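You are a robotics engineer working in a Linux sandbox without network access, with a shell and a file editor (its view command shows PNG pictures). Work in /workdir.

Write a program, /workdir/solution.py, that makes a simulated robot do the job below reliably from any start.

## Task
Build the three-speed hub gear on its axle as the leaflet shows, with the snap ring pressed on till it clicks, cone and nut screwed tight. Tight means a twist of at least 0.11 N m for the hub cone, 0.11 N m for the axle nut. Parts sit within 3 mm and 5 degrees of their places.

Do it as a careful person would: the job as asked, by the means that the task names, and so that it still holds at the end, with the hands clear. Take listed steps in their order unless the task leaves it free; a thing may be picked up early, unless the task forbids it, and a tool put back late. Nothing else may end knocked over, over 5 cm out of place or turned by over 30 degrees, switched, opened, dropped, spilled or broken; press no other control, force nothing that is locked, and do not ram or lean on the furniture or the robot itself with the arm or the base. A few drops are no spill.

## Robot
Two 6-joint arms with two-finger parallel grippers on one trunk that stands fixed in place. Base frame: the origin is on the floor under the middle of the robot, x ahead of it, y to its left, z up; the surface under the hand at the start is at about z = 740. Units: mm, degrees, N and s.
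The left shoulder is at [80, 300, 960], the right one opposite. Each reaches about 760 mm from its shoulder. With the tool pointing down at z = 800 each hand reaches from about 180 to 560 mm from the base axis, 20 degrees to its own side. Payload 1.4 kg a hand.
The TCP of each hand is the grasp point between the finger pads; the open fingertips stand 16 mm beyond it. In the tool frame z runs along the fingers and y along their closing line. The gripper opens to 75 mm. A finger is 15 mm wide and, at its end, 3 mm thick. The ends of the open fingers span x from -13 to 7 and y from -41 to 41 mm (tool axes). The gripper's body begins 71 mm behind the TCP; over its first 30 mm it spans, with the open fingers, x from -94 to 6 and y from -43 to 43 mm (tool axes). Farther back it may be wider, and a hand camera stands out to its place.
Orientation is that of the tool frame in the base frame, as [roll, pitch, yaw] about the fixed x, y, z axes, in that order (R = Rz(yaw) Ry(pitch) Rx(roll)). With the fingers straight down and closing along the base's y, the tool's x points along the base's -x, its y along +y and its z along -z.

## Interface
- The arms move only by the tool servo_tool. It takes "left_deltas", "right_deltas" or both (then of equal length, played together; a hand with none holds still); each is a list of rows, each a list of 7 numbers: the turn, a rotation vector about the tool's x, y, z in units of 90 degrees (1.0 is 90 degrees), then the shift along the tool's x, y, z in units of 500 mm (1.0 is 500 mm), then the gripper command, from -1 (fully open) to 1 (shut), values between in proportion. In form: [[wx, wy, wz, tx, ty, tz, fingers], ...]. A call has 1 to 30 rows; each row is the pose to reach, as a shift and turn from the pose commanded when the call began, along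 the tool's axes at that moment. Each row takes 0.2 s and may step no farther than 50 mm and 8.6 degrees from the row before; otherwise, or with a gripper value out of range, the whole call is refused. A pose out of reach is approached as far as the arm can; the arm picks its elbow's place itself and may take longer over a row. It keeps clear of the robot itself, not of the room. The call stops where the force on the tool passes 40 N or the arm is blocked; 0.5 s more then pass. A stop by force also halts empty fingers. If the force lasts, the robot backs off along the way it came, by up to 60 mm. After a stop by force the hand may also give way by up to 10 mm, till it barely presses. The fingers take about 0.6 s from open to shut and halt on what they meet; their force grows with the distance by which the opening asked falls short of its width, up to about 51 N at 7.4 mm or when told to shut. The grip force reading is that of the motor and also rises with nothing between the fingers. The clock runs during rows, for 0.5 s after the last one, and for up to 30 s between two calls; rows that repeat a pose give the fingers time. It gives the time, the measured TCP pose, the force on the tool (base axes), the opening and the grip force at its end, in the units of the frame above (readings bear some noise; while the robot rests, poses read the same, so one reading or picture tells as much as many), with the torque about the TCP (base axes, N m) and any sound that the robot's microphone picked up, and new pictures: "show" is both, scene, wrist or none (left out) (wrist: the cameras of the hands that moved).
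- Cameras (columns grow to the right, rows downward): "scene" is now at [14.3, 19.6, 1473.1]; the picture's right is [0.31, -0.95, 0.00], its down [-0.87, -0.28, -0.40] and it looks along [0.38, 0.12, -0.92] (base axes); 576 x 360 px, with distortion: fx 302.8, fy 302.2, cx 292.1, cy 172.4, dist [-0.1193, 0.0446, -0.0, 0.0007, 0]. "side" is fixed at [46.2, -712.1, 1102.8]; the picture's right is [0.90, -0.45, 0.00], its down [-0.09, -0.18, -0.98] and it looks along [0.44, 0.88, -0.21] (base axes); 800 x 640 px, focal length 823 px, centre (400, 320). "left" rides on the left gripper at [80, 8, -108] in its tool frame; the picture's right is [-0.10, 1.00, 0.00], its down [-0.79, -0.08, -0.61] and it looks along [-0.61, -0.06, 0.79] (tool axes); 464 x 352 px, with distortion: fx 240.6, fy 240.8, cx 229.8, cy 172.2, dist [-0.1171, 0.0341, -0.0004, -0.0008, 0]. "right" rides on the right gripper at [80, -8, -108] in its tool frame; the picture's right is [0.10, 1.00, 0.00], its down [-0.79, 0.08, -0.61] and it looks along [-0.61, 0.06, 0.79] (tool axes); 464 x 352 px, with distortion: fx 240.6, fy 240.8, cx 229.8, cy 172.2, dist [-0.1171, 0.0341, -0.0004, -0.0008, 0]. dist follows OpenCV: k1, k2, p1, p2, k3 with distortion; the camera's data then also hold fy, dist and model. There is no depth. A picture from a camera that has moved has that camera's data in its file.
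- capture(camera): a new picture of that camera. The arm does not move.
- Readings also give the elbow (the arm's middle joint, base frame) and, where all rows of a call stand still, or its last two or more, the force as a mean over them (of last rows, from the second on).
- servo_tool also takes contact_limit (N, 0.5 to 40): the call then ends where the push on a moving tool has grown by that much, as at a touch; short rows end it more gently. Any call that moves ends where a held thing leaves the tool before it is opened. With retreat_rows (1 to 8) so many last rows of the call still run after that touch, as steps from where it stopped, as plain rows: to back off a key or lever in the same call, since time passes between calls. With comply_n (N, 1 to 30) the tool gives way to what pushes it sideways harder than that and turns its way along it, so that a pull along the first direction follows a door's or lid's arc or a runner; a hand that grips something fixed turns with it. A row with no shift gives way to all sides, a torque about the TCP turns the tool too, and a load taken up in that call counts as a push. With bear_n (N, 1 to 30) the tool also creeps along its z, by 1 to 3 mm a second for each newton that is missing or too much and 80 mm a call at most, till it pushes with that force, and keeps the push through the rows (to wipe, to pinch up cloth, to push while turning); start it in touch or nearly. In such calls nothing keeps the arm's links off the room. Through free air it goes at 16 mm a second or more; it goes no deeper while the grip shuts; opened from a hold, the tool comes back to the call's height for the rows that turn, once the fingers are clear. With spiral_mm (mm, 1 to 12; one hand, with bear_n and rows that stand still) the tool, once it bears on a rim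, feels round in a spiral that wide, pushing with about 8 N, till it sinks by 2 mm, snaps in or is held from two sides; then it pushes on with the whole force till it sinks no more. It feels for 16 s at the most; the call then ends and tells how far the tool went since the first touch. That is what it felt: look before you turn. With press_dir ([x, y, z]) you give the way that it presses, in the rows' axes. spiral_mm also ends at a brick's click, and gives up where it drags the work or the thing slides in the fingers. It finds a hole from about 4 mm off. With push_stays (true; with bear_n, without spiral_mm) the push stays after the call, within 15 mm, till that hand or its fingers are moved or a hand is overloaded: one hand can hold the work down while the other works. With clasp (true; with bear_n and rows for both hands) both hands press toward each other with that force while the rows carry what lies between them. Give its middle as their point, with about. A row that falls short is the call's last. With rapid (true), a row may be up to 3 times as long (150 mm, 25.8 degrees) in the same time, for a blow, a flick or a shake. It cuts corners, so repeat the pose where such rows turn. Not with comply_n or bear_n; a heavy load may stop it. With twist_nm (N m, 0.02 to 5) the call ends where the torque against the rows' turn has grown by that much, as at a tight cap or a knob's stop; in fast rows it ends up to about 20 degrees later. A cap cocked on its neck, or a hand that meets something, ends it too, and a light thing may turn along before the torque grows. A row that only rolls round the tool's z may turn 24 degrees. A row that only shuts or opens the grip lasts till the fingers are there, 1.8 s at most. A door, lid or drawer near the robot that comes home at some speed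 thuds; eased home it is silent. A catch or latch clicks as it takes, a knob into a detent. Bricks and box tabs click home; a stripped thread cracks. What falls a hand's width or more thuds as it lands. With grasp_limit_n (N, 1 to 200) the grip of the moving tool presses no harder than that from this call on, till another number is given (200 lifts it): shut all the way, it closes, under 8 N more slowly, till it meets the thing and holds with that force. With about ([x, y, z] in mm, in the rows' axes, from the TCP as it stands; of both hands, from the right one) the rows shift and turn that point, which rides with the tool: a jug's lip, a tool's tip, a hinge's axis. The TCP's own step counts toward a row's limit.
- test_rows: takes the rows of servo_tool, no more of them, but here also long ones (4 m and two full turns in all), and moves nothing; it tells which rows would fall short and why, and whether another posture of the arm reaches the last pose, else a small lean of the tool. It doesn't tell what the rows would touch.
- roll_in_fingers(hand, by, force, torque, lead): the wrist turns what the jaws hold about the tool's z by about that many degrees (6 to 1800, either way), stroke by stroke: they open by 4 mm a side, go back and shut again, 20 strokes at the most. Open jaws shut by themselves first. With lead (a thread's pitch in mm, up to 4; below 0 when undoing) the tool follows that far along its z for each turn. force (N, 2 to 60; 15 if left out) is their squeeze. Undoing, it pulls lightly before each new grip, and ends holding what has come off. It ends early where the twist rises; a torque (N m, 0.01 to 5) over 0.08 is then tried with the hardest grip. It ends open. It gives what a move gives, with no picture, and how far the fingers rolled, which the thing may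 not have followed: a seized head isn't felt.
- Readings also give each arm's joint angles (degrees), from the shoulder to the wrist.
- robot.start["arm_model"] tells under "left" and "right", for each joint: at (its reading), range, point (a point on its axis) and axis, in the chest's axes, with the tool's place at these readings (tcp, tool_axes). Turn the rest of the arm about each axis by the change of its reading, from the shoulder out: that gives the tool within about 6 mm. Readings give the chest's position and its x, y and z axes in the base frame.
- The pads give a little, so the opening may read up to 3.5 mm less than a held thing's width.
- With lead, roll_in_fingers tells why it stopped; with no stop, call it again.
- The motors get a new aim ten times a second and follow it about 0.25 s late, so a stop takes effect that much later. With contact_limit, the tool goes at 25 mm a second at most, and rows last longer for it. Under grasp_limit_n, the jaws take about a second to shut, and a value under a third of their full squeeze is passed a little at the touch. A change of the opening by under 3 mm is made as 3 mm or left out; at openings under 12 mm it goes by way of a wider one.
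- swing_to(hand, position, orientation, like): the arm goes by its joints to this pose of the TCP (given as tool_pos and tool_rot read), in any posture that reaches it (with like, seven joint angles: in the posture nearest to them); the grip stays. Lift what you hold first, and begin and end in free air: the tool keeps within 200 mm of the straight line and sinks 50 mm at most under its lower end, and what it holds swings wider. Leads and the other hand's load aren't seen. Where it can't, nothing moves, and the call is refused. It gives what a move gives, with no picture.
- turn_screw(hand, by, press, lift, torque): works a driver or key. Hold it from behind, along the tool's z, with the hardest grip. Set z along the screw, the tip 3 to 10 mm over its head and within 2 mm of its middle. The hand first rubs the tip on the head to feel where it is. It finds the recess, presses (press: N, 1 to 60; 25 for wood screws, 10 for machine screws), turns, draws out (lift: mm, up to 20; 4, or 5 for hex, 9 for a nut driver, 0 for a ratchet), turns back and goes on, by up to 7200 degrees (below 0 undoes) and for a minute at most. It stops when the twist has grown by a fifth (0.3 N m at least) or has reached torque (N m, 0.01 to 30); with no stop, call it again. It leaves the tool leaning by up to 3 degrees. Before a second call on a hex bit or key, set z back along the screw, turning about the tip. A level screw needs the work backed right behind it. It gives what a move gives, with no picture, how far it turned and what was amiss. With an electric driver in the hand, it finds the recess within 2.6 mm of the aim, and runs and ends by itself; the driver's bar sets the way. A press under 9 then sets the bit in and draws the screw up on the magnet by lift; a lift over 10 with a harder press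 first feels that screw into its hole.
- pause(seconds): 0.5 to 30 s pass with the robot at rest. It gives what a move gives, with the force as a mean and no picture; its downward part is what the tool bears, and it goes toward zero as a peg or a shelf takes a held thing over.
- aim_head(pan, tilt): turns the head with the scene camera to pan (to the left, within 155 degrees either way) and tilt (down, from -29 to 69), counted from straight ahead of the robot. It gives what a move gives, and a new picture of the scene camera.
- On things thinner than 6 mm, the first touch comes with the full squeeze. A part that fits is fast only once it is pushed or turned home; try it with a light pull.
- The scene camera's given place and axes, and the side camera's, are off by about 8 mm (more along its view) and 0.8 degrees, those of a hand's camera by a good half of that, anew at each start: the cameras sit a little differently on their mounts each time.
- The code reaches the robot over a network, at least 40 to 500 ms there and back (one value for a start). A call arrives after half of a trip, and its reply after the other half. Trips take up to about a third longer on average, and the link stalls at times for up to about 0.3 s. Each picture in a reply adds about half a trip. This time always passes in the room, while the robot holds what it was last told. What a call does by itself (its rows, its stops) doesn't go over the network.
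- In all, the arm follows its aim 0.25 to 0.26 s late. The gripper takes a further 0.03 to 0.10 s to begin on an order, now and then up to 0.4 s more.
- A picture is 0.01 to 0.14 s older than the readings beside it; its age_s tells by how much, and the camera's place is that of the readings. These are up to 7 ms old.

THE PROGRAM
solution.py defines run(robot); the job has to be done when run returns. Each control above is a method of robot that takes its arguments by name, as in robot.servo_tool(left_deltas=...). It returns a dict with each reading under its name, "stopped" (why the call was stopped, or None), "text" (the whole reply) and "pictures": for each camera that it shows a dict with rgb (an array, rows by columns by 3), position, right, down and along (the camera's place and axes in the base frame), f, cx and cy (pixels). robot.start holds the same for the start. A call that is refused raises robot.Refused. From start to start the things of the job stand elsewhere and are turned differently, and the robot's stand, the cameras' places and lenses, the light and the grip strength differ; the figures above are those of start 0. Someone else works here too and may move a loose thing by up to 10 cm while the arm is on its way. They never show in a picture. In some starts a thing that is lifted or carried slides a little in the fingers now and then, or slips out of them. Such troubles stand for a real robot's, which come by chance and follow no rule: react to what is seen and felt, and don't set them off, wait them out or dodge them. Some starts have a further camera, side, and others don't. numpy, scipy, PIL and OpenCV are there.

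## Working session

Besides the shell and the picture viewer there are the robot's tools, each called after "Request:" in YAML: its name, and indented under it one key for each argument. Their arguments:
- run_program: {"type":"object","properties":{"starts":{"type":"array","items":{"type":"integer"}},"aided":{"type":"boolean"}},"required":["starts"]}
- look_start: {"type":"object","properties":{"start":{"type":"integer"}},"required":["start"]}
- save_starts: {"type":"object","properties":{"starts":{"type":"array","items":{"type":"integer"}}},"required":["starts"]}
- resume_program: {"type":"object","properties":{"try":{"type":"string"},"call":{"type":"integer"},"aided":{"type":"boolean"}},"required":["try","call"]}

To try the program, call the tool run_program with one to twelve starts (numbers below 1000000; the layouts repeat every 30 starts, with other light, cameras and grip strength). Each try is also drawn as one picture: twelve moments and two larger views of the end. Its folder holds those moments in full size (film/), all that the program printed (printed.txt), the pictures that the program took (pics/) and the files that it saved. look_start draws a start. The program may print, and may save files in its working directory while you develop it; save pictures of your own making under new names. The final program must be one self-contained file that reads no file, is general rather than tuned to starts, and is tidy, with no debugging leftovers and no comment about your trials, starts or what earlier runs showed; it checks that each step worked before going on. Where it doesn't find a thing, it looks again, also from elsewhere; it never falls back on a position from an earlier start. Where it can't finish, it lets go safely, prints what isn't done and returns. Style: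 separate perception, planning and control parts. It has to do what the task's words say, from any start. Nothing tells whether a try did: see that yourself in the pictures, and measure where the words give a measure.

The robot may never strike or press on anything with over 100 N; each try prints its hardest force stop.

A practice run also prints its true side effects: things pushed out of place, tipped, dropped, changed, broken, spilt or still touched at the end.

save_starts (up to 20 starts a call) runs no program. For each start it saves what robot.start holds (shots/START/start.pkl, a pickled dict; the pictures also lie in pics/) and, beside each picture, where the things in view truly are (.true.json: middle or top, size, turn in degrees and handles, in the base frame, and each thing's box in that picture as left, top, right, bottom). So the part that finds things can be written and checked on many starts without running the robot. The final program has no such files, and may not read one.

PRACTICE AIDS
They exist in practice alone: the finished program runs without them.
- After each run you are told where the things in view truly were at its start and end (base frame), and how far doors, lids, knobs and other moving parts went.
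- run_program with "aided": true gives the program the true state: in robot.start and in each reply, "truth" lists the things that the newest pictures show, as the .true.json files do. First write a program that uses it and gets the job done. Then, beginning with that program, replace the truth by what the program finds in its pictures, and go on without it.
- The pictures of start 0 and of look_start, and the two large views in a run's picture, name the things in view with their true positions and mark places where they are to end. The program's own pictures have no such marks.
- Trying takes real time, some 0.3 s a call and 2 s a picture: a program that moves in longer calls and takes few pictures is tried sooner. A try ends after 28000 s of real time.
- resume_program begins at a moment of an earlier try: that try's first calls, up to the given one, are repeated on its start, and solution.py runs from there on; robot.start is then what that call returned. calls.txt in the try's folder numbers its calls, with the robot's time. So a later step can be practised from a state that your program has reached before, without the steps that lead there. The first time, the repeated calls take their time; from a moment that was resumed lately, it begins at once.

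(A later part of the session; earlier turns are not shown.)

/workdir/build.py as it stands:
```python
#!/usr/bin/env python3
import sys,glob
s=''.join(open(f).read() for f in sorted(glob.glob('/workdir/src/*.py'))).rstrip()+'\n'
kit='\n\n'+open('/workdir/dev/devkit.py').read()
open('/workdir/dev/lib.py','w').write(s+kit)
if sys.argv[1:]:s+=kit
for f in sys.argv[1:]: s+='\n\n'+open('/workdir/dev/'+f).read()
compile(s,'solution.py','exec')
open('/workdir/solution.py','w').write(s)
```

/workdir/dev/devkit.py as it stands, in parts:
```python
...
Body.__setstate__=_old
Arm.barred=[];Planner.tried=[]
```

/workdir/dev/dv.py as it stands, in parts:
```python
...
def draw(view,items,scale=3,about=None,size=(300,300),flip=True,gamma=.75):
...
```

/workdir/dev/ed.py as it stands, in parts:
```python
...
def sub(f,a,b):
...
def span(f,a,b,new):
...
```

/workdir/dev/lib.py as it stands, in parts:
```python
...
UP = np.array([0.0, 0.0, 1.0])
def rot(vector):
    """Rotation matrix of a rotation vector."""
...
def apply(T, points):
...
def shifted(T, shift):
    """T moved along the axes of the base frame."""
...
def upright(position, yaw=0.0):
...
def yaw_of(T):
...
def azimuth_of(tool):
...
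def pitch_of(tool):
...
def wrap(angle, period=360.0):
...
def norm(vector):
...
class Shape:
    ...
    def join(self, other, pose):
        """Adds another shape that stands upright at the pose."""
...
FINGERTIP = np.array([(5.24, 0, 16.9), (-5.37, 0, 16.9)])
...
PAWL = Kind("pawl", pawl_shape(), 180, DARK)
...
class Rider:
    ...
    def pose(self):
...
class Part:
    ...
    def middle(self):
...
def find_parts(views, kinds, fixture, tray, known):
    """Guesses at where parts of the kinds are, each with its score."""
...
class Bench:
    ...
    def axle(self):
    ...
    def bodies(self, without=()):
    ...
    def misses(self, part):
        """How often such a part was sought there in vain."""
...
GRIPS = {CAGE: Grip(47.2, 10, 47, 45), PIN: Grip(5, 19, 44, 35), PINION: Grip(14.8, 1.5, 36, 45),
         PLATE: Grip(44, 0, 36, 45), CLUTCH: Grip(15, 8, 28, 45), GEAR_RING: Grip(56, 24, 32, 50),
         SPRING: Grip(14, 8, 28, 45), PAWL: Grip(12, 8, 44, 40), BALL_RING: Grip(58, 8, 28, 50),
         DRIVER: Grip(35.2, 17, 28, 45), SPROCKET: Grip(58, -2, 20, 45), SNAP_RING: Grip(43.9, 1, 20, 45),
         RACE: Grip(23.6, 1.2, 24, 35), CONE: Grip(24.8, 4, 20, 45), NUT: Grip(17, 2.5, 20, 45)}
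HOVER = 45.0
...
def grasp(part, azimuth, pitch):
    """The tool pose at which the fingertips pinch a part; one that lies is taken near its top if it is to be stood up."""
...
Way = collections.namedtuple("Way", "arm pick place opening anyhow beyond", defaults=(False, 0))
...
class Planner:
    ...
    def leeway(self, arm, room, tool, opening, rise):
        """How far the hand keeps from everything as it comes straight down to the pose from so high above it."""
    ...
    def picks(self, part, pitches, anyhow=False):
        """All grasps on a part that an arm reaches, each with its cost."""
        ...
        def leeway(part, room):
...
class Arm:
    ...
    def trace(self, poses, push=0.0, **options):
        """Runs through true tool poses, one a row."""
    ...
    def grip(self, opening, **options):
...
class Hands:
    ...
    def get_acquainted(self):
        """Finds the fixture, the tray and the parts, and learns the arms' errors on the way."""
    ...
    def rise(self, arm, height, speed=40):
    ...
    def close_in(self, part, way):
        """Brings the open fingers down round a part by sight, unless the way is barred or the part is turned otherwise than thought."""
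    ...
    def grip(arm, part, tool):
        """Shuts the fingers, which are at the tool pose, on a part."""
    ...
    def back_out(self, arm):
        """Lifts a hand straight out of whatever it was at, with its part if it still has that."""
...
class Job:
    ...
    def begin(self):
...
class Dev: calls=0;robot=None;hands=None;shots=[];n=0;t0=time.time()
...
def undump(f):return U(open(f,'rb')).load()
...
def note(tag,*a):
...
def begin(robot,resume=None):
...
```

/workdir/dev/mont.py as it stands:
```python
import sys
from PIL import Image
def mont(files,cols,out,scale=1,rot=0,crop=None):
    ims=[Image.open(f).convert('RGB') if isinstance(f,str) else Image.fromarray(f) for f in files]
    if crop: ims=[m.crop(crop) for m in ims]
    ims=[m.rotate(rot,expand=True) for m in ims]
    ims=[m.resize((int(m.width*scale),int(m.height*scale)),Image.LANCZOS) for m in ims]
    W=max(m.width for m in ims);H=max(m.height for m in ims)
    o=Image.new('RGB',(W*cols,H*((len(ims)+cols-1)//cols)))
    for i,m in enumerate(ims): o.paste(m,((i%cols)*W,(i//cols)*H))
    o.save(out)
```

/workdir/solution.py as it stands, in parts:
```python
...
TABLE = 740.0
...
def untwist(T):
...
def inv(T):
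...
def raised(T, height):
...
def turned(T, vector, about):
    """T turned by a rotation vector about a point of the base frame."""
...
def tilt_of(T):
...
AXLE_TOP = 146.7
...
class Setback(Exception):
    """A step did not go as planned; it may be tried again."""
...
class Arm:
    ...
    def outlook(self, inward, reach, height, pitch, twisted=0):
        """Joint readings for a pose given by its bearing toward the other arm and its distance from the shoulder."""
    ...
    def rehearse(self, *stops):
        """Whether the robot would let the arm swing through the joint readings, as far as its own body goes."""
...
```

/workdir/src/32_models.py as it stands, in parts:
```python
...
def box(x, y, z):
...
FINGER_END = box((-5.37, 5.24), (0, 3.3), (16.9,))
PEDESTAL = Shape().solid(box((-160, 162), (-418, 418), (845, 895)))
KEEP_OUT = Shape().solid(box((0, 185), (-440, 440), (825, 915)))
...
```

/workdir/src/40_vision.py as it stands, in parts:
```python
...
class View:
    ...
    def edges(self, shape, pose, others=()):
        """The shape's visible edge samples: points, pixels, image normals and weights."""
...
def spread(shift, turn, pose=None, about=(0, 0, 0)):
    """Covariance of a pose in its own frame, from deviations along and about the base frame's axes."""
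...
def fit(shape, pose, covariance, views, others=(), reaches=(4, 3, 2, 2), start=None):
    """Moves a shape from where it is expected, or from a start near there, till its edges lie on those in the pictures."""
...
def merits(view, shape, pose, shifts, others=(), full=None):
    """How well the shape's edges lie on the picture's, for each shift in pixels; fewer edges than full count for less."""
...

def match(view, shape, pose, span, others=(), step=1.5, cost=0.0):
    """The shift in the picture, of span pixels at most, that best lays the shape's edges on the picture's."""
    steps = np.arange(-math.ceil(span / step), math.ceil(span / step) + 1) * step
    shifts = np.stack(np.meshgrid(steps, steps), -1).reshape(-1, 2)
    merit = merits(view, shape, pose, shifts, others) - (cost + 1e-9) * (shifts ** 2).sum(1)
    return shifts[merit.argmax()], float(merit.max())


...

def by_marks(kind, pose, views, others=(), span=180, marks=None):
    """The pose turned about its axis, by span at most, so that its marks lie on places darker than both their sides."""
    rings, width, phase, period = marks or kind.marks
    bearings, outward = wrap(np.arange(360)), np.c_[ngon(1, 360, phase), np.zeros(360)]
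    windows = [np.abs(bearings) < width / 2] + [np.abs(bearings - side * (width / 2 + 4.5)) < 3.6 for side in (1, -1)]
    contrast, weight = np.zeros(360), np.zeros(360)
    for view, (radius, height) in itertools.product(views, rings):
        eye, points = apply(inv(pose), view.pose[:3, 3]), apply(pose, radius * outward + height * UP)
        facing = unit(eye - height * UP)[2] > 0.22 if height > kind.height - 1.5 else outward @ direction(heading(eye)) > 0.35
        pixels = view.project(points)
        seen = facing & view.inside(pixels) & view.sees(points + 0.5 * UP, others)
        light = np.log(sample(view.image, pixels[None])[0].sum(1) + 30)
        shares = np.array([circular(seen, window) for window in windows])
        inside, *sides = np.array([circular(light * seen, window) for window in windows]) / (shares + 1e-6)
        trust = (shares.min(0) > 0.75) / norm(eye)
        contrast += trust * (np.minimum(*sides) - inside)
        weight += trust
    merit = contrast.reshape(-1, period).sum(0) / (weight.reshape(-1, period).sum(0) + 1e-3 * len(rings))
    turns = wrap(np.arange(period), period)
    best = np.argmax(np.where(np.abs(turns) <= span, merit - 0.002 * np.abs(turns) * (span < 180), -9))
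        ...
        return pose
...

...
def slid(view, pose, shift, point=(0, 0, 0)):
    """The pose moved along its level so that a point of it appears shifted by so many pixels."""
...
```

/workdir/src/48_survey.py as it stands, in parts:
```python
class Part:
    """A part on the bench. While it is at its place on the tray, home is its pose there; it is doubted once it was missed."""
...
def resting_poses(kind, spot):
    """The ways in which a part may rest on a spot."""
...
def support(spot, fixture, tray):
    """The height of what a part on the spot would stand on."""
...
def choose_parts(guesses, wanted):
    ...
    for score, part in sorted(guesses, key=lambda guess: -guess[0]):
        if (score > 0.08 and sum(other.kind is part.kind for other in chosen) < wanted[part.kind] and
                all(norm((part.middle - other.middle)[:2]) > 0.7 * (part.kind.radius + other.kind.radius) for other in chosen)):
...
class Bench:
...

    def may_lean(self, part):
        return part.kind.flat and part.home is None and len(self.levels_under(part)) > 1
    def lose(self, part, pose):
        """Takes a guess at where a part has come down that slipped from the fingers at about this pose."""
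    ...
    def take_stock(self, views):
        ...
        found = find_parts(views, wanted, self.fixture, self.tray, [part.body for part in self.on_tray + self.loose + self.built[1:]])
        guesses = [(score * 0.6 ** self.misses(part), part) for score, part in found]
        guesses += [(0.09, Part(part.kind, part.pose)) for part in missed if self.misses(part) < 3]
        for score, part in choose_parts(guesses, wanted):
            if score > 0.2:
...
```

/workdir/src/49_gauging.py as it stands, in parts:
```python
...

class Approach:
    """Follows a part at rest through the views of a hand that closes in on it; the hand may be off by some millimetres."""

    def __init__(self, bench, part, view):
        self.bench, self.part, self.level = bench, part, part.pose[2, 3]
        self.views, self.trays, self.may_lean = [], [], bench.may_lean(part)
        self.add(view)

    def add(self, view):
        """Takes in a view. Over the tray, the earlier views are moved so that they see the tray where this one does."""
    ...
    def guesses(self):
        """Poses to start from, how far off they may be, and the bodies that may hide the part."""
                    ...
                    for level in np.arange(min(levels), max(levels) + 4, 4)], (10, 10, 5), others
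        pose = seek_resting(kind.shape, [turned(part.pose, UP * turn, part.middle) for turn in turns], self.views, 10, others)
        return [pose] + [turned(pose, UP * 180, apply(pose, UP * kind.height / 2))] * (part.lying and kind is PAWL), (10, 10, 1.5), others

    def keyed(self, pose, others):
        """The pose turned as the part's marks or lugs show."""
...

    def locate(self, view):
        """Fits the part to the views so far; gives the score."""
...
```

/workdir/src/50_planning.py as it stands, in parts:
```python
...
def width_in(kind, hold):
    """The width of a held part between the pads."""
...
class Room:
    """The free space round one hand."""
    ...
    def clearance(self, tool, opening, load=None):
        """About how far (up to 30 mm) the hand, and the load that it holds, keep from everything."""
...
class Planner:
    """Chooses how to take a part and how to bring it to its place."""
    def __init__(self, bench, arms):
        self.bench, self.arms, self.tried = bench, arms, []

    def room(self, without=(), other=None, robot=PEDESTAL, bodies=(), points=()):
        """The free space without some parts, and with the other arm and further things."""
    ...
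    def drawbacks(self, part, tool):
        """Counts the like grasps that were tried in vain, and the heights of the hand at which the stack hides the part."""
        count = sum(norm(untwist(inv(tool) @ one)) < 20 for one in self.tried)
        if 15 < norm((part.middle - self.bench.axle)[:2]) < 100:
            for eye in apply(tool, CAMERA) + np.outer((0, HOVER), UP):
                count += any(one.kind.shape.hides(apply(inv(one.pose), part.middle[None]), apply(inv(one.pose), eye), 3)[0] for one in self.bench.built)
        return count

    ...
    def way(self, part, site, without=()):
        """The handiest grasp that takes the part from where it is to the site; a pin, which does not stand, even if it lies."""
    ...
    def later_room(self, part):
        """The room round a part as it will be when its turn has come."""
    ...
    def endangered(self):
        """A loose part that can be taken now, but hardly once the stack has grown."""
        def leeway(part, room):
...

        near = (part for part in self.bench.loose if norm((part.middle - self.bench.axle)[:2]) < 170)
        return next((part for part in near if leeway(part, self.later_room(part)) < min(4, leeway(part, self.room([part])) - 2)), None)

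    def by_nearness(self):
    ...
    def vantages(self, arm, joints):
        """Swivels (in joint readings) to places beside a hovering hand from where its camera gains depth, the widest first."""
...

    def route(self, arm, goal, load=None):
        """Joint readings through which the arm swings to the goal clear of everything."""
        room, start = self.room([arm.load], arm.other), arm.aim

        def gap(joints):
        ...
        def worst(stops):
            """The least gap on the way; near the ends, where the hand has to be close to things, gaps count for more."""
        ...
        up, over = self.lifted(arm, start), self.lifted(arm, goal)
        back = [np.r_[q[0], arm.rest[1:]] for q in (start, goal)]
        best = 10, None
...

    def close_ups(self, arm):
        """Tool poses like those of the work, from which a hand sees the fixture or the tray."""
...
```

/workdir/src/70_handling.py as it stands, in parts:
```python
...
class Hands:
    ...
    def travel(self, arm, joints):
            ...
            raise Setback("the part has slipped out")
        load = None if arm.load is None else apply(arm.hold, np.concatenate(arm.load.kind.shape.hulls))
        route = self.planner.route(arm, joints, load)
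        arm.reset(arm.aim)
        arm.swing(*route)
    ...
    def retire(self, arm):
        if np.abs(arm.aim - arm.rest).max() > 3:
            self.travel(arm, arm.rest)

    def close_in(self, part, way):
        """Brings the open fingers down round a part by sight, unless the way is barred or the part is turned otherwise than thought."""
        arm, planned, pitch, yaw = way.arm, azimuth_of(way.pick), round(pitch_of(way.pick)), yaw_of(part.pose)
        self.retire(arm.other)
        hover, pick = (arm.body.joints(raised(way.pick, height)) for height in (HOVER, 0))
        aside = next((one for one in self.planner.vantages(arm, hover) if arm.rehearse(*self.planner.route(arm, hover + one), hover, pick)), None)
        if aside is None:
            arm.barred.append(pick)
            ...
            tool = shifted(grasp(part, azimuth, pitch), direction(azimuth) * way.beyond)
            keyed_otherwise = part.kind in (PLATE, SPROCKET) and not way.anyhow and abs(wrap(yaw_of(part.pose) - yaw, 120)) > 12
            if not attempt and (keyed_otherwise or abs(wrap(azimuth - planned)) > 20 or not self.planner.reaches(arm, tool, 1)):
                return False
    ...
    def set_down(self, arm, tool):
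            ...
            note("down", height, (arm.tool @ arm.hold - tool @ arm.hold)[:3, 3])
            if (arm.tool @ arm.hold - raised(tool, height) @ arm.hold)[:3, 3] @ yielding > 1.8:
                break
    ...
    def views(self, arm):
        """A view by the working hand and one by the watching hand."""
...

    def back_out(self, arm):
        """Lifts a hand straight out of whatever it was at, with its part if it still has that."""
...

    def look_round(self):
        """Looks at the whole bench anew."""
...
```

```bash
cd /workdir/dev; cat > x2.py <<'EOF'
PH=[90]
_ga=grasp_azimuths
def grasp_azimuths(part,pitch,anyhow=False):
    return yaw_of(part.pose)+PH[0]+np.array([0,180.]) if part.kind is PAWL and not part.lying else _ga(part,pitch,anyhow)
def run(robot):
    h=begin(robot);h.get_acquainted();b=h.bench;pl=h.planner;rng=np.random.default_rng(int(abs(b.axle[1])*100))
    def tru(arm,part):
        T=[t for t in Dev.robot.capture(camera=arm.side)['truth'] if t['name']=='pawl']
        if not T:return None
        t=min(T,key=lambda t:norm(np.array(t['centre'][:2])-part.middle[:2]));return np.array([*t['centre'],t['yaw'],t['tilt']])
    t0=time.time();n=0
    for part in [p for p in b.loose if p.kind is PAWL and not p.lying]:
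        while time.time()-t0<800:
            tip=rng.choice([8,5]);tw=rng.choice([-10,-4,0,4,10]);lat=rng.choice([-2,0,2]);along=rng.choice([-2,0,0,2]);stage=rng.choice([0,1])
            GRIPS[PAWL]=GRIPS[PAWL]._replace(tip=tip);PH[0]=90+tw
            try:
                room=pl.room([part])
                ok=[(c,a,t) for c,a,t in sorted(pl.picks(part,[44,48,38],True),key=lambda o:o[0]) if pl.leeway(a,room,t,28,HOVER)>5]
                if not ok:note('noway');break
                arm=ok[0][1];way=Way(arm,ok[0][2],None,28)
                if not h.close_in(part,way):continue
                tool=shifted(arm.goal,rot(UP*azimuth_of(arm.goal))@(along,lat,0));arm.trace([tool]*3)
                miss=rot(-UP*azimuth_of(tool))@(apply(arm.tool,FINGERTIP[0])-apply(grasp(part,azimuth_of(tool),pitch_of(tool)),FINGERTIP[0]))
                a=tru(arm,part);az=azimuth_of(arm.tool);o1=0
                try:
                    if stage:arm.grip(0,grasp_limit_n=6);o1=arm.opening
                    arm.grip(0,grasp_limit_n=40)
                except Setback:pass
                o=arm.opening;c=tru(arm,part)
                arm.grip(28)
                if a is not None and c is not None:note('TRIAL',int(tip),int(tw),int(stage),miss,'tw0',float(wrap(az-a[3]-90,180)),'tw1',float(wrap(az-c[3]-90,180)),'tilt',c[4],'move',c[:3]-a[:3],'open',float(o1),float(o))
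                h.rise(arm,HOVER)
                d=tru(arm,part)
                if d is not None and a is not None:
                    if d[4]>45:note('FELL');break
                    part.pose=upright(part.pose[:3,3]+np.r_[(d-a)[:2],0],d[3])
            except Setback as e:
                note('SETBACK',str(e));h.back_out(arm);n+=1
                if n>6:break
EOF
cd ..; ./build.py x2.py
```

```text
(no output)
```

Request:
run_program:
  starts: [127,147]
  aided: true

```text
start 127: the program ran to its end; ended at 432 s after 271 calls; force stops 0; side effects: none; picture: runs/065_start127/film.png
truly, at the start (base frame, mm): planet cage middle [419.0, 467.0, 749.0], turned 4.0 degrees; pinion pin middle [408.0, -53.0, 764.0], turned -79.0 degrees; planet pinion middle [459.0, 178.0, 745.0], turned 7.0 degrees; pinion pin middle [415.0, -92.0, 764.0], turned -79.0 degrees; planet pinion middle [495.0, 415.0, 745.0], turned 170.0 degrees; pinion pin middle [423.0, -132.0, 764.0], turned -79.0 degrees; planet pinion middle [409.0, 254.0, 745.0], turned -51.0 degrees; cage plate middle [467.0, -57.0, 762.0], turned -39.0 degrees; sliding clutch middle [577.0, 180.0, 749.0], turned 129.0 degrees; gear ring middle [616.0, 107.0, 760.0], turned -147.0 degrees; clutch spring middle [590.0, -122.0, 747.0], turned -80.0 degrees; pawl middle [502.0, 207.0, 747.0], turned -110.0 degrees; pawl middle [527.0, 50.0, 747.0], turned -2.0 degrees; ball ring middle [383.0, 331.0, 750.0], turned -65.0 degrees; sprocket driver middle [437.0, 89.0, 754.0], turned -156.0 degrees; sprocket middle [502.0, -136.0, 762.0], turned -69.0 degrees
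truly, at the end (base frame, mm): planet cage middle [419.0, 467.0, 749.0], turned 4.0 degrees; pinion pin middle [408.0, -53.0, 764.0], turned -79.0 degrees; planet pinion middle [459.0, 178.0, 745.0], turned 7.0 degrees; pinion pin middle [415.0, -92.0, 764.0], turned -79.0 degrees; planet pinion middle [495.0, 415.0, 745.0], turned 170.0 degrees; pinion pin middle [423.0, -132.0, 764.0], turned -79.0 degrees; planet pinion middle [409.0, 254.0, 745.0], turned -51.0 degrees; cage plate middle [467.0, -57.0, 762.0], turned -39.0 degrees; sliding clutch middle [577.0, 180.0, 749.0], turned 129.0 degrees; gear ring middle [616.0, 107.0, 760.0], turned -147.0 degrees; clutch spring middle [590.0, -122.0, 747.0], turned -80.0 degrees; pawl middle [505.0, 207.0, 747.0], turned -25.0 degrees; pawl middle [527.0, 50.0, 747.0], turned -2.0 degrees; ball ring middle [383.0, 331.0, 750.0], turned -65.0 degrees; sprocket driver middle [437.0, 89.0, 754.0], turned -156.0 degrees; sprocket middle [502.0, -136.0, 762.0], turned -69.0 degrees

start 147: the program ran to its end; ended at 236 s after 150 calls; force stops 0; side effects: none; picture: runs/065_start147/film.png
truly, at the start (base frame, mm): planet cage middle [292.0, 432.0, 749.0], turned -11.0 degrees; pinion pin middle [319.0, 5.0, 764.0], turned -99.0 degrees; planet pinion middle [251.0, 295.0, 745.0], turned -128.0 degrees; pinion pin middle [313.0, -34.0, 764.0], turned -99.0 degrees; planet pinion middle [204.0, 142.0, 745.0], turned 57.0 degrees; pinion pin middle [307.0, -74.0, 764.0], turned -99.0 degrees; planet pinion middle [276.0, 185.0, 745.0], turned -122.0 degrees; cage plate middle [374.0, -19.0, 762.0], turned -59.0 degrees; sliding clutch middle [540.0, 109.0, 749.0], turned 98.0 degrees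; gear ring middle [551.0, 262.0, 760.0], turned -106.0 degrees; clutch spring middle [431.0, 188.0, 749.0], turned -179.0 degrees; pawl middle [603.0, 4.0, 747.0], turned -99.0 degrees; pawl middle [522.0, 9.0, 747.0], turned 49.0 degrees; ball ring middle [347.0, 94.0, 750.0], turned 42.0 degrees; sprocket driver middle [485.0, 363.0, 754.0], turned 119.0 degrees; sprocket middle [380.0, -105.0, 762.0], turned -89.0 degrees
truly, at the end (base frame, mm): planet cage middle [292.0, 432.0, 749.0], turned -11.0 degrees; pinion pin middle [319.0, 5.0, 764.0], turned -99.0 degrees; planet pinion middle [251.0, 295.0, 745.0], turned -128.0 degrees; pinion pin middle [313.0, -34.0, 764.0], turned -99.0 degrees; planet pinion middle [204.0, 142.0, 745.0], turned 57.0 degrees; pinion pin middle [307.0, -74.0, 764.0], turned -99.0 degrees; planet pinion middle [276.0, 185.0, 745.0], turned -122.0 degrees; cage plate middle [374.0, -19.0, 762.0], turned -59.0 degrees; sliding clutch middle [540.0, 109.0, 749.0], turned 98.0 degrees; gear ring middle [551.0, 262.0, 760.0], turned -106.0 degrees; clutch spring middle [431.0, 188.0, 749.0], turned -179.0 degrees; pawl middle [609.0, 2.0, 747.0], turned -4.0 degrees; pawl middle [522.0, 9.0, 747.0], turned 49.0 degrees; ball ring middle [347.0, 94.0, 750.0], turned 42.0 degrees; sprocket driver middle [485.0, 363.0, 754.0], turned 119.0 degrees; sprocket middle [380.0, -105.0, 762.0], turned -89.0 degrees
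```

```bash
cd /workdir; for s in 127 147; do grep -E "TRIAL|noway|FELL|SETBACK" runs/065_start$s/log.txt | cut -c1-150; done
```

```text
   c172 TRIAL 5 -4 0 [ 1.   0.3 -0.9] tw0 -3.7 tw1 -6.7 tilt 0.0 move [0. 1. 0.] open 0.0 10.3
   c196 TRIAL 5 10 0 [-0.5 -2.  -0.6] tw0 13.2 tw1 11.2 tilt 0.0 move [ 0. -2.  0.] open 0.0 11.3
   c221 TRIAL 5 4 0 [-0.3  0.2  0.1] tw0 7.1 tw1 6.1 tilt 1.0 move [0. 0. 0.] open 0.0 11.1
   c245 TRIAL 8 -10 0 [ 0.8 -1.5  0.5] tw0 -9.1 tw1 -10.1 tilt 0.0 move [ 0. -1.  0.] open 0.0 10.1
   c269 TRIAL 5 -10 0 [ 0.1  1.2 -1. ] tw0 -10.0 tw1 -88.0 tilt 0.0 move [3. 2. 0.] open 0.0 3.6
   c271 noway
   c271 noway
   c126 noway
   c148 TRIAL 8 10 1 [ 1.4 -0.3  1.8] tw0 6.2 tw1 -88.8 tilt 2.0 move [ 6. -2.  0.] open 0.0 4.0
   c150 noway
```

```bash
cd /workdir; cat runs/061_start*/log.txt runs/064_start*/log.txt | grep -E " down | detour | aside " | python -c "
import sys,re
o=''
for l in sys.stdin:
    w=l.replace('[',' ').replace(']',' ').split()
    if w[1]=='down':o+=' %g:%.1f/%.1f'%(float(w[2]),float(w[5])-float(w[2]),(float(w[3])**2+float(w[4])**2)**.5)
    else:
        if ':' in o:print(o)
        o=' '.join(w[2:5])
print(o)" | cut -c1-200
```

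```text
pawl right 20.0 3:0.2/0.6 2:-0.2/0.3 1:0.7/0.3 0:0.5/0.3 -1:0.1/0.0 -2:0.6/0.2 -3:1.4/0.1 -4:2.0/0.2
34.9 -0.6 0. 3:0.7/0.5 2:-0.7/0.4 1:-0.1/0.6 0:0.2/0.8 -1:0.8/1.6
33.7 -0.6 0. 3:0.2/0.3 2:-0.9/0.9 1:-0.7/0.6 0:-0.6/0.7 -1:0.1/0.6 -2:0.9/0.1 -3:1.5/0.2 -4:2.3/0.1
33.0 -0.5 0. 3:0.2/0.2 2:0.0/0.3 1:-0.1/0.4 0:-0.5/0.5 -1:0.2/0.4 -2:0.9/0.9 -3:1.7/1.3
35.2 -0.6 -0. 3:0.3/0.7 2:0.3/0.6 1:0.3/0.8 0:-0.6/0.6 -1:0.2/0.5 -2:1.1/0.7 -3:1.8/1.4
clutch spring left 3:-0.5/2.0 2:-0.3/2.0 1:-0.6/2.0 0:0.3/2.0 -1:1.2/2.1 -2:1.9/2.0
26.7 -0.4 -0. 3:0.9/0.6 2:0.2/0.7 1:-0.3/0.6 0:-0.0/0.6 -1:0.8/0.5 -2:1.7/0.5
33.3 -0.5 -0. 3:-0.1/0.9 2:0.8/1.2 1:0.6/1.3 0:0.6/1.2 -1:1.0/1.3 -2:1.5/1.1
36.6 -0.6 0. 3:-1.2/1.8 2:-0.5/1.6 1:-0.4/1.5 0:0.2/1.4 -1:0.8/1.4 -2:1.6/1.3
34.1 -0.6 -0. 3:-0.3/0.6 2:-0.4/0.7 1:-0.6/0.6 0:0.4/0.8 -1:0.8/1.2 -2:1.5/1.8
ball ring left 3:-0.4/1.1 2:0.0/0.9 1:0.3/1.3 0:0.6/1.5 -1:0.4/1.4 -2:1.1/1.4 -3:1.9/1.5 -4:2.6/1.7
43.3 -0.7 -0. 3:0.0/0.2 2:-0.4/0.5 1:0.7/0.8 0:-0.3/0.2 -1:0.6/0.3 -2:1.7/2.7
pawl right 20.0 3:0.2/1.0 2:-0.5/1.0 1:-0.5/0.9 0:0.1/0.9 -1:-0.3/0.8 -2:-0.5/0.9 -3:0.0/0.9 -4:1.0/1.0 -5:1.6/0.9
pawl right 30.0 3:0.1/0.9 2:-2.1/0.9 1:-2.4/1.0 0:-1.3/0.8 -1:-0.3/0.7 -2:-0.1/0.8 -3:0.5/0.8 -4:1.4/0.6 -5:2.1/0.8
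pawl left -34.0 3:-0.6/0.8 2:-0.3/0.9 1:-0.6/0.9 0:0.6/1.0 -1:0.4/1.3 -2:1.2/2.0
clutch spring right 3:-1.1/0.3 2:-1.2/0.2 1:-0.5/0.5 0:0.1/0.3 -1:-0.1/0.3 -2:0.0/0.3 -3:0.5/0.3 -4:0.9/0.2 -5:1.8/0.1
clutch spring left 3:-0.9/0.7 2:-1.1/0.5 1:-0.3/0.4 0:0.1/1.1 -1:1.4/1.6
pawl right 30.0 3:-0.6/0.3 2:-0.7/0.8 1:0.2/0.8 0:-0.9/0.3 -1:-0.2/0.2 -2:0.7/0.2 -3:1.4/0.3 -4:2.0/0.2
pawl left -34.0 3:-0.3/1.3 2:1.1/0.6 1:0.4/0.8 0:1.0/0.4 -1:1.4/0.7 -2:3.0/2.4
pawl left 20.0 3:-1.1/0.9 2:-0.4/1.1 1:-1.0/1.1 0:-0.1/1.0 -1:0.8/0.9 -2:1.1/1.1 -3:1.9/1.1 -4:2.8/0.8
pawl left -34.0 3:0.1/1.5 2:-0.5/1.6 1:0.0/1.6 0:-0.5/1.9 -1:0.4/2.0 -2:1.3/2.5
planet pinion right 3:0.2/0.3 2:0.1/0.6 1:-0.2/0.7 0:0.4/1.0 -1:0.4/1.2 -2:0.0/1.5 -3:0.9/2.1
30.6 -0.5 0. 3:0.0/0.5 2:-0.9/0.4 1:-0.4/0.5 0:0.0/0.4 -1:1.1/1.1 -2:1.4/2.1
21.5 -0.4 0. 3:0.1/0.5 2:-0.9/1.7 1:-0.1/1.7 0:-0.5/1.5 -1:0.1/1.5 -2:1.0/1.5 -3:1.7/1.7 -4:2.4/1.6 -5:3.1/1.7
pawl left 30.0 3:0.8/1.8
pawl right 30.0 3:1.0/0.9 2:0.5/0.3 1:-1.0/0.2 0:-0.5/0.2 -1:-0.1/0.4 -2:1.0/0.7 -3:1.3/0.6 -4:1.8/0.7
pawl left -34.0 3:-0.8/1.9 2:-0.7/1.8 1:-0.6/1.8 0:-0.8/1.7 -1:0.3/1.7 -2:0.7/2.3 -3:1.7/2.3
pawl left -34.0 3:0.3/1.1 2:1.1/1.7
47.0 -0.8 -0. 3:1.0/0.9 2:-0.4/1.0 1:0.1/1.0 0:-0.8/1.1 -1:0.2/1.1 -2:0.8/1.8
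clutch spring right 3:-0.9/1.1 2:-0.2/0.7 1:-0.7/0.8 0:-0.7/0.9 -1:0.1/1.1 -2:0.8/1.1 -3:1.1/0.9 -4:2.1/0.6
clutch spring left 3:-0.8/1.3 2:0.5/1.0 1:0.5/0.9 0:0.6/1.0 -1:1.6/1.3
pawl left 20.0 3:0.4/2.5 2:0.4/2.3 1:0.4/2.2 0:0.9/2.4 -1:0.8/2.6 -2:0.3/2.1 -3:1.2/2.1 -4:1.8/2.2
46.2 -0.7 -0. 3:-1.2/1.1 2:-0.8/1.1 1:-0.8/0.9 0:-0.5/0.6 -1:0.1/0.8 -2:1.0/2.5
pawl right 45.0 3:-1.2/1.5 2:-0.1/1.2 1:-0.3/1.2 0:-0.2/1.4 -1:-0.6/1.6 -2:0.3/1.3 -3:1.1/1.1 -4:1.9/1.2
axle nut left 3:0.2/1.1 2:-0.3/1.1 1:-0.8/1.0 0:-0.3/1.0 -1:0.6/1.2 -2:1.4/1.7
clutch spring right 3:-0.3/1.2 2:-1.8/1.5 1:-1.5/1.4 0:-0.8/1.1 -1:0.0/0.6 -2:0.3/0.7 -3:1.1/1.4
44.0 -0.7 -0. 3:0.7/0.6 2:0.3/0.1 1:-1.2/0.9 0:0.4/0.4 -1:0.5/0.1 -2:0.1/0.6 -3:-0.1/0.6 -4:1.0/0.1 -5:1.3/0.3 -6:2.6/1.4
47.0 -0.8 -0. 3:0.0/1.0 2:0.9/0.9 1:-0.1/0.9 0:0.5/0.9 -1:1.1/1.0 -2:0.8/1.3 -3:0.4/1.6 -4:1.4/1.3 -5:2.0/0.5 -6:3.3/0.4
pawl right -30.0 3:0.2/0.9 2:-0.3/0.8 1:0.0/1.1 0:0.0/1.3 -1:-0.2/1.0 -2:-0.2/0.6 -3:0.5/0.8 -4:1.3/1.7
pawl left 20.0 3:0.3/0.5 2:-0.3/0.3 1:-0.2/0.2 0:0.5/0.1 -1:0.6/0.1 -2:1.0/0.5 -3:2.0/0.5
pawl left -34.0 3:-0.5/2.1 2:0.1/2.1 1:-0.2/1.8 0:0.8/1.8 -1:0.3/1.4 -2:1.3/1.5
pawl left -34.0
```

```bash
cd /workdir/dev; cat ../src/42_colour.py | sed -n 1,46p; cat > /tmp/t.py <<'EOF'
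from dv import *
d='../runs/064_start120/'
for c in 1316,1396,1476:
    _,h=undump(d+'cp_setback1233.pkl');Dev.hands=h;b=h.bench;views=undump(d+f'sweep{c}.pkl')
    known=[p.body for p in b.on_tray+b.loose+b.built[1:] if not p.doubted]
    found=find_parts(views,[PAWL],b.fixture,b.tray,known)
    print(c,[(round(s,3),p.middle[:2].round(),p.lying) for s,p in sorted(found,key=lambda x:-x[0])[:4]],[b.misses(p) for s,p in sorted(found,key=lambda x:-x[0])[:4]])
EOF
./py /tmp/t.py
```

```text
def tints(rgb):
    """Log ratios of red and of blue to green, and the log of green."""
    logs = np.log(cv2.GaussianBlur(rgb.astype(np.float32), (0, 0), 0.8) + 8)
    return np.dstack([logs[..., 0] - logs[..., 1], logs[..., 2] - logs[..., 1], logs[..., 1]])


def contrast_to_bench(rgb):
    """The tints of a picture less those of the green bench round about."""
    tint = tints(rgb)
    green = (tint[..., :2].max(2) < -0.02) & (tint[..., :2].sum(2) < -0.17) & (tint[..., 2] > 4.3)
    if green.sum() < 500:
        return tint - np.float32([-0.2, -0.17, 4.95])
    usual = np.median(tint[green], axis=0)
    plain = (np.abs(tint - usual) < (0.09, 0.09, 0.6)).all(2).astype(np.float32)[..., None]
    small = cv2.resize(np.dstack([tint * plain, plain]), None, fx=0.125, fy=0.125, interpolation=cv2.INTER_AREA)
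    small = cv2.GaussianBlur(small, (0, 0), 2.5) + np.r_[usual, 1].astype(np.float32) * 0.002
    return tint - cv2.resize(small[..., :3] / small[..., 3:], rgb.shape[1::-1])


def stands_out(contrast):
    """How surely (0 to 1) each pixel shows something other than the bench."""
    hue = np.hypot(contrast[..., 0], contrast[..., 1])
    return np.clip(np.maximum(hue / 0.26, np.abs(contrast[..., 2] + 0.1) / 0.8), 0, 1)


def silhouette(view, things, grow=0):
    """Mask of the pixels that the shapes cover."""
    mask = np.zeros(view.rgb.shape[:2], np.uint8)
    for shape, pose in things:
        for corners in shape.hulls:
            seen = apply(inv(view.pose) @ pose, corners)
            seen = seen[(seen[:, 2] > 5) & (np.abs(seen[:, :2]).max(1) < 2.5 * seen[:, 2])]
            if len(seen) > 2:
                cv2.fillConvexPoly(mask, cv2.convexHull((view.pixels(seen) * 16).round().astype(np.int32)), 1, shift=4)
    return cv2.dilate(mask, np.ones((2 * grow + 1,) * 2, np.uint8)) > 0


def blobs(mask, least):
    """The pixels of each patch of a mask."""
    count, labels, stats, _ = cv2.connectedComponentsWithStats(mask.astype(np.uint8))
    for label in range(1, count):
        left, top, width, height, area = stats[label]
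        if area >= least:
            yield np.argwhere(labels[top:top + height, left:left + width] == label)[:, ::-1] + (left, top)


1316 [(np.float64(0.136), array([462., 189.]), True), (np.float64(0.06), array([ 481., -414.]), False), (np.float64(0.039), array([ 359., -350.]), False), (np.float64(0.023), array([ 489., -473.]), False)] [2, 0, 0, 0]
1396 [(np.float64(0.158), array([464., 191.]), True), (np.float64(0.056), array([ 368., -359.]), False), (np.float64(0.021), array([589., 528.]), True), (np.float64(0.019), array([ 461., -411.]), False)] [1, 0, 0, 0]
1476 [(np.float64(0.172), array([463., 191.]), True), (np.float64(0.059), array([ 351., -366.]), True), (np.float64(0.02), array([ 487., -401.]), False), (np.float64(0.017), array([ 483., -475.]), False)] [2, 0, 0, 0]
```

```bash
cd /workdir/dev; cat > /tmp/e.py <<'EOF'
from ed import *
# C set-down
sub('70_handling.py',"[:3, 3] @ yielding > 1.8:","[:3, 3] @ yielding > (2 if height < -1.5 else 3.5):")
# A slips at the axle
span('70_handling.py','    def back_out(self','    def look_round(','''    def give_up(self, arm):
        """Opens a hand whose part has slipped out or is stuck."""
        if arm.load is not None:
            self.bench.lose(arm.load, arm.tool @ arm.hold)
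            arm.load = None
        if arm.gripping:
            arm.grip(arm.opening + 10)

    def back_out(self, arm):
        """Lifts a hand straight out of whatever it was at, with its part if it still has that."""
        at_axle = norm((apply(arm.goal, FINGERTIP[0]) - self.bench.axle)[:2]) < 70
        if arm.load is not None:
            arm.grip(0)
        if arm.load is None or not arm.gripping or at_axle and 6.5 < arm.opening < width_in(arm.load.kind, arm.hold) - 3.7:
            self.give_up(arm)
        arm.trim = np.zeros(6)
        points = apply(arm.goal, FINGERTIP if arm.load is None else np.r_[FINGERTIP, apply(arm.hold, np.concatenate(arm.load.kind.shape.hulls))])
        rise = TABLE + (AXLE_TOP + 12 if at_axle else 70) - points[:, 2].min()
        try:
            if rise > 0:
                self.rise(arm, rise)
        except Setback:
            if at_axle and not arm.fell_short:
                self.give_up(arm)
            raise

''')
# E routes
sub('70_handling.py','''        if np.abs(arm.aim - arm.rest).max() > 3:
            self.travel(arm, arm.rest)
''','''        """Draws an arm back, after the other one if that is in its way."""
        if np.abs(arm.aim - arm.rest).max() > 3:
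            if self.planner.route(arm, arm.rest) is None:
                self.travel(arm.other, arm.other.rest)
            self.travel(arm, arm.rest)
''')
sub('70_handling.py','''        load = None if arm.load is None else apply(arm.hold, np.concatenate(arm.load.kind.shape.hulls))
        route = self.planner.route(arm, joints, load)
''','''        route = self.planner.route(arm, joints)
        if route is None:
            raise Setback(f"the {arm.side} arm has no clear way")
''')
sub('70_handling.py','''        aside = next((one for one in self.planner.vantages(arm, hover) if arm.rehearse(*self.planner.route(arm, hover + one), hover, pick)), None)
''','''        routes = ((aside, self.planner.route(arm, hover + aside)) for aside in self.planner.vantages(arm, hover))
        aside = next((aside for aside, route in routes if route and arm.rehearse(*route, hover, pick)), None)
''')
sub('50_planning.py','''    def route(self, arm, goal, load=None):
        """Joint readings through which the arm swings to the goal clear of everything."""
        room, start = self.room([arm.load], arm.other), arm.aim
''','''    def route(self, arm, goal):
        """Joint readings through which the arm swings to the goal clear of everything, if there are any."""
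        room, start = self.room([arm.load], arm.other), arm.aim
        load = None if arm.load is None else apply(arm.hold, np.concatenate(arm.load.kind.shape.hulls))
''')
span('50_planning.py','        back = [np.r_[q[0], arm.rest','    def close_ups(','''        choices = [[], [up], [over], [up, over]]
        for posture in arm.rest, arm.outlook(0, 215, 975, 8):
            back = [np.r_[q[0], posture[1:]] for q in (start, goal)]
            choices += [[up, *back, over], [*back, over], [up, *back], back]
        best = 10, None
        for vias in choices:
            best = max(best, (worst([start, *vias, goal]), [*vias, goal]), key=lambda one: one[0])
            if best[0] >= 20:
                break
        return best[1]

''')
# pedestal
sub('32_models.py','box((-160, 162), (-418, 418), (845, 895))','box((-160, 166), (-422, 422), (841, 899))')
sub('50_planning.py','''        self.bench, self.arms, self.tried = bench, arms, []
''','''        self.bench, self.arms, self.tried = bench, arms, []
        self.own_body = Room([(PEDESTAL, np.eye(4))])
''')
sub('50_planning.py','''        """Counts the like grasps that were tried in vain, and the heights of the hand at which the stack hides the part."""
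        count = sum(norm(untwist(inv(tool) @ one)) < 20 for one in self.tried)
''','''        """Counts the like grasps that were tried in vain, and the heights of the hand at which the stack hides the part
        or at which the robot's own body is near."""
        count = sum(norm(untwist(inv(tool) @ one)) < 20 for one in self.tried)
        if tool[0, 3] < 330:
            count += sum(max(0, 1 - self.own_body.clearance(raised(tool, height), 30) / 22) for height in (0, HOVER))
''')
# F
sub('50_planning.py','''        """A loose part that can be taken now, but hardly once the stack has grown."""''','''        """A loose part that can be taken now, but can hardly be seen or taken once the stack has grown."""''')
sub('50_planning.py','''        near = (part for part in self.bench.loose if norm((part.middle - self.bench.axle)[:2]) < 170)
        return next((part for part in near if leeway(part, self.later_room(part)) < min(4, leeway(part, self.room([part])) - 2)), None)
''','''        for part in self.bench.loose:
            distance = norm((part.middle - self.bench.axle)[:2])
            if distance < 170 and (now := leeway(part, self.room([part]))) > -9:
                if distance < 55 or leeway(part, self.later_room(part)) < min(4, now - 2):
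                    return part
        return None
''')
# D
span('40_vision.py','def match(view','def by_marks(','''def match(view, shape, pose, span, others=(), step=1.5, cost=0.0, full=None):
    """The shift in the picture, of span pixels at most, that best lays the shape's edges on the picture's."""
    steps = np.arange(-math.ceil(span / step), math.ceil(span / step) + 1) * step
    shifts = np.stack(np.meshgrid(steps, steps), -1).reshape(-1, 2)
    merit = merits(view, shape, pose, shifts, others, full) - (cost + 1e-9) * (shifts ** 2).sum(1)
    return shifts[merit.argmax()], float(merit.max())


def seek_resting(shape, poses, views, doubt, others):
    """The one of the poses that, slid along its level by doubt at most, best suits the views."""
    spans = [doubt * view.focal[0] / norm(poses[0][:3, 3] - view.pose[:3, 3]) for view in views]
    full = 0.25 * len(shape.edges(np.array([200, 0, 0]))[0])
    matches = [[match(view, shape, pose, span, others, full=full) for view, span in zip(views, spans)] for pose in poses]
    best = np.argmax([sum(merit for _, merit in one) for one in matches])
    places = [slid(view, poses[best], shift) for view, (shift, _) in zip(views, matches[best])]
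    return np.average(places, 0, [max(0, merit + 0.12) ** 4 + 1e-9 for _, merit in matches[best]])


''')
span('49_gauging.py','class Approach:','    def add(self, view)','''class Approach:
    """Follows a part at rest through the views of a hand that closes in on it; the hand may be off by some millimetres."""

    def __init__(self, bench, part, view):
        self.bench, self.part, self.level = bench, part, part.pose[2, 3]
        self.views, self.trays, self.may_lean = [], [], bench.may_lean(part)
        self.add(view)

''')
span('49_gauging.py','        pose = seek_resting(kind.shape, [turned(part.pose','    def keyed(','''        return self.seek([turned(part.pose, UP * turn, part.middle) for turn in turns], 10, others), (10, 10, 1.5), others

    def seek(self, poses, doubt, others):
        """The likeliest of some poses, and the same end for end where that tells."""
        kind = self.part.kind
        pose = seek_resting(kind.shape, poses, self.views, doubt, others)
        return [pose] + [turned(pose, UP * 180, apply(pose, UP * kind.height / 2))] * bool(kind is PAWL and tilt_of(pose) > 45)

    def nearby(self, others):
        """Poses to start from for a part that may have toppled or been nudged."""
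        kind, bench = self.part.kind, self.bench
        spots = [self.part.middle + (x, y, 0) for x, y in itertools.product(range(-20, 21, 10), repeat=2)]
        spots = [(*spot[:2], support(spot, bench.fixture, bench.tray)) for spot in spots if bench.vacant(spot, self.part)]
        poses = [pose for spot in spots for pose in resting_poses(kind, spot)]
        groups = [[pose for pose in poses if (tilt_of(pose) > 45) == lying] for lying in (False, True)]
        return [start for group in groups if group for start in self.seek(group, 7, others)]

''')
span('49_gauging.py','    def locate(self, view)',None,'''    def best_fit(self, starts, doubt, others, level=None):
        """The best of the fits from some poses, which are held to the level if that is given."""
        tilt, fits = 8 if self.may_lean else 0.4, []
        for start in starts:
            expected = start if level is None else raised(start, level - start[2, 3])
            fits.append(fit(self.part.kind.shape, expected, spread(doubt, (tilt, tilt, 8), start), self.views, others, start=start))
        return max(fits, key=lambda found: found.score)

    def locate(self, view):
        """Fits the part to the views so far; gives the score."""
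        self.add(view)
        (starts, doubt, others), on_level = self.guesses(), not (self.trays or self.may_lean)
        found = self.best_fit(starts, doubt, others, self.level if on_level else None)
        if found.score < 0.6 and on_level and len(self.views) == 2 and (starts := self.nearby(others)):
            other = self.best_fit(starts, (4, 4, 0.5), others)
            note("nearby", found.score, other.score, other.samples, tilt_of(other.pose))
            if other.score > max(0.5, found.score + 0.1):
                found, self.level = other, other.pose[2, 3]
        if found.score > 0.4:
            self.part.pose = self.keyed(found.pose, others)
        note("locate", self.part, self.views, found.score, found.pose)
        return found.score
''')
sub('48_survey.py','''    def may_lean(self, part):''','''    def vacant(self, spot, part):
        """Whether no other loose part stands on the spot."""
        return all(norm((one.middle - spot)[:2]) > one.kind.radius + 5 for one in self.loose if one is not part)

    def may_lean(self, part):''')
sub('48_survey.py','''        if (score > 0.08 and sum(other.kind''','''        if (sum(other.kind''')
sub('48_survey.py','''for score, part in found]
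        guesses += [(0.09, Part(part.kind, part.pose)) for part in missed if self.misses(part) < 3]
''','''for score, part in found if score > 0.07 and self.misses(part) < 5]
        guesses += [(0.1 * 0.6 ** self.misses(part), Part(part.kind, part.pose)) for part in missed if self.misses(part) < 3]
''')
sub('70_handling.py','''        arm, planned, pitch, yaw = way.arm, azimuth_of(way.pick), round(pitch_of(way.pick)), yaw_of(part.pose)
''','''        arm, planned, pitch, before = way.arm, azimuth_of(way.pick), round(pitch_of(way.pick)), Part(part.kind, part.pose)
''')
sub('70_handling.py','''wrap(yaw_of(part.pose) - yaw, 120)) > 12
            if not attempt and (keyed_otherwise or abs''','''wrap(yaw_of(part.pose) - yaw_of(before.pose), 120)) > 12
            moved = part.lying != before.lying or norm(part.middle - before.middle) > 16
            if not attempt and (moved or keyed_otherwise or abs''')
sub('70_handling.py','or the part is turned otherwise than thought.','or the part stands otherwise than thought.')
sub('dev/devkit.py','Arm.barred=[];Planner.tried=[]','Arm.barred=[];Planner.tried=[];Planner.own_body=Room([(PEDESTAL,np.eye(4))])')
EOF
./py /tmp/e.py; cd ..; ./build.py x1.py; cd dev; python lint.py ../solution.py; cat > tl.py <<'EOF'
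# replay the first locate of an approach: tl.py RUNDIR cp n kindname
from dv import *
for a in sys.argv[1:]:
    d,cp,n,x,y=a.split(':');d='../runs/'+d
    _,h=undump(f'{d}/cp_{cp}.pkl');Dev.hands=h;tag,kind,pose,views,bodies=undump(f'{d}/n{int(n):03d}.pkl')
    b=h.bench;part=min((p for p in b.loose if p.kind is kind),key=lambda p:norm(p.middle[:2]-pose[:2,3]))
    os.chdir('/tmp');t=time.time();A=Approach(b,part,views[0]);A.locate(views[1]);print(part.middle.round(1),part.lying,round(time.time()-t,1));os.chdir('/workdir/dev')
EOF
./py tl.py 064_start146:setback885:92:0:0 064_start120:setback863:84:0:0 064_start120:setback1140:102:0:0 064_start148:setback1092:115:0:0
```

```text
undefined set()
unused ['persistent_id', 'reducer_override', 'persistent_load']
self-calls []
   c0 nearby 0.2 0.3 121.0 90.0
[1 c0] locate pawl 0.2 [ 40.5 -19.2   2.6] tilt [-25.4  51.4] yaw -153.7
[ 492.3 -142.8  742.5] True 3.2
   c0 nearby 0.4 0.7 122.5 90.1
[2 c0] locate pawl 0.67 [ -9.4 114.4   3.1] tilt [39.1 41.9] yaw 137.0
[454.4 194.9 743.1] True 4.3
   c0 nearby 0.3 0.5 124.4 90.0
[3 c0] locate pawl 0.3 [ -1.8 116.2  -1.8] tilt [-0. -0.] yaw 78.4
[455.1 192.4 747. ] False 3.9
   c0 nearby 0.2 0.7 112.2 90.1
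[4 c0] locate pawl 0.68 [ 38.5 106.9   2.7] tilt [57.3 -2.1] yaw 87.9
[453.8 130.3 742.7] True 3.9
```

```bash
cd /workdir/dev; cat > /tmp/t.py <<'EOF'
from dv import *
ims=[]
for d,cp,n in (('064_start146','setback885',92),('064_start120','setback1140',102)):
    d='../runs/'+d
    _,h=undump(f'{d}/cp_{cp}.pkl');Dev.hands=h;tag,kind,pose,views,bodies=undump(f'{d}/n{int(n):03d}.pkl')
    b=h.bench;part=min((p for p in b.loose if p.kind is kind),key=lambda p:norm(p.middle[:2]-pose[:2,3]))
    A=Approach(b,part,views[0]);A.add(views[1]);others=b.bodies([part])
    st=A.nearby(others)
    for s in st:
        f=A.best_fit([s],(4,4,.5),others);print(apply(s,UP*7).round(1),apply(f.pose,UP*7).round(1),round(tilt_of(s)),round(yaw_of(s)),f.score)
    f=A.best_fit(st,(4,4,.5),others)
    for v in views:ims.append(draw(v,[(kind.shape,f.pose)],5,part.middle,(300,300)))
mont(ims,4,'../pics/a.png')
EOF
rm -f ../pics/a.png; ./py /tmp/t.py; sed -n '/^def adjust/,/^def merits/p' ../src/40_vision.py
```

```text
[ 473.3 -130.8  754.2] [ 473.3 -130.8  754.2] 0 22 0.0
[ 467.6 -152.4  749.8] [ 467.3 -150.9  749.7] 90 -112 0.2602686839511076
[ 467.6 -152.4  749.8] [ 466.3 -153.5  749.8] 90 68 0.25326906561313905
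[453.8 192.1 747. ] [454.7 192.3 746.6] 0 68 0.2844951528954927
[456.3 192.6 742.5] [458.8 192.3 742.7] 90 158 0.45050664038599997
[456.3 192.6 742.5] [457.2 192.8 742.7] 90 -23 0.3742989336174023
def adjust(views, errors, riders, reaches=(5, 4, 3, 2, 2)):
    """Fits the errors of the hands (by body) and the riders' freedoms together to the hands' views."""
    freedoms = list(dict.fromkeys([*errors.values(), *(one for rider in riders for one in rider.freedoms)]))
    prior = block_diag(*[np.linalg.inv(freedom.covariance) for freedom in freedoms])
    for reach in reaches:
        rows, owners = [], []
        for view, (i, rider) in itertools.product([view.update(errors) for view in views], enumerate(riders)):
            others = [(other.shape, other.pose) for other in riders if other is not rider and other.screens]
            points, pixels, normals, weights = view.edges(rider.shape, rider.pose, others)
            if len(points):
                offsets, distinct = view.seek(pixels, normals, reach)
                effects = [((one in rider.freedoms) - (one is errors[view.own.body])) * one.effect(rider.pose) for one in freedoms]
                rows.append(np.c_[offsets, weights, distinct, view.gradients(rider.pose, points, normals) @ np.hstack(effects)])
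                owners += [i] * len(points)
        if not rows:
            return
        rows = np.concatenate(rows)
        step, _, agree = solve_edges(rows, prior, np.concatenate([freedom.x for freedom in freedoms]), reach)
        for freedom, change in zip(freedoms, step.reshape(-1, 6)):
            freedom.x = freedom.x + change
    for i, rider in enumerate(riders):
        weights = rows[:, 1] * np.equal(owners, i)
        rider.samples, rider.score = weights.sum(), agree @ weights / (weights.sum() + 1e-6)
    for view in views:
        view.update(errors)


def merits(view, shape, pose, shifts, others=(), full=None):
```

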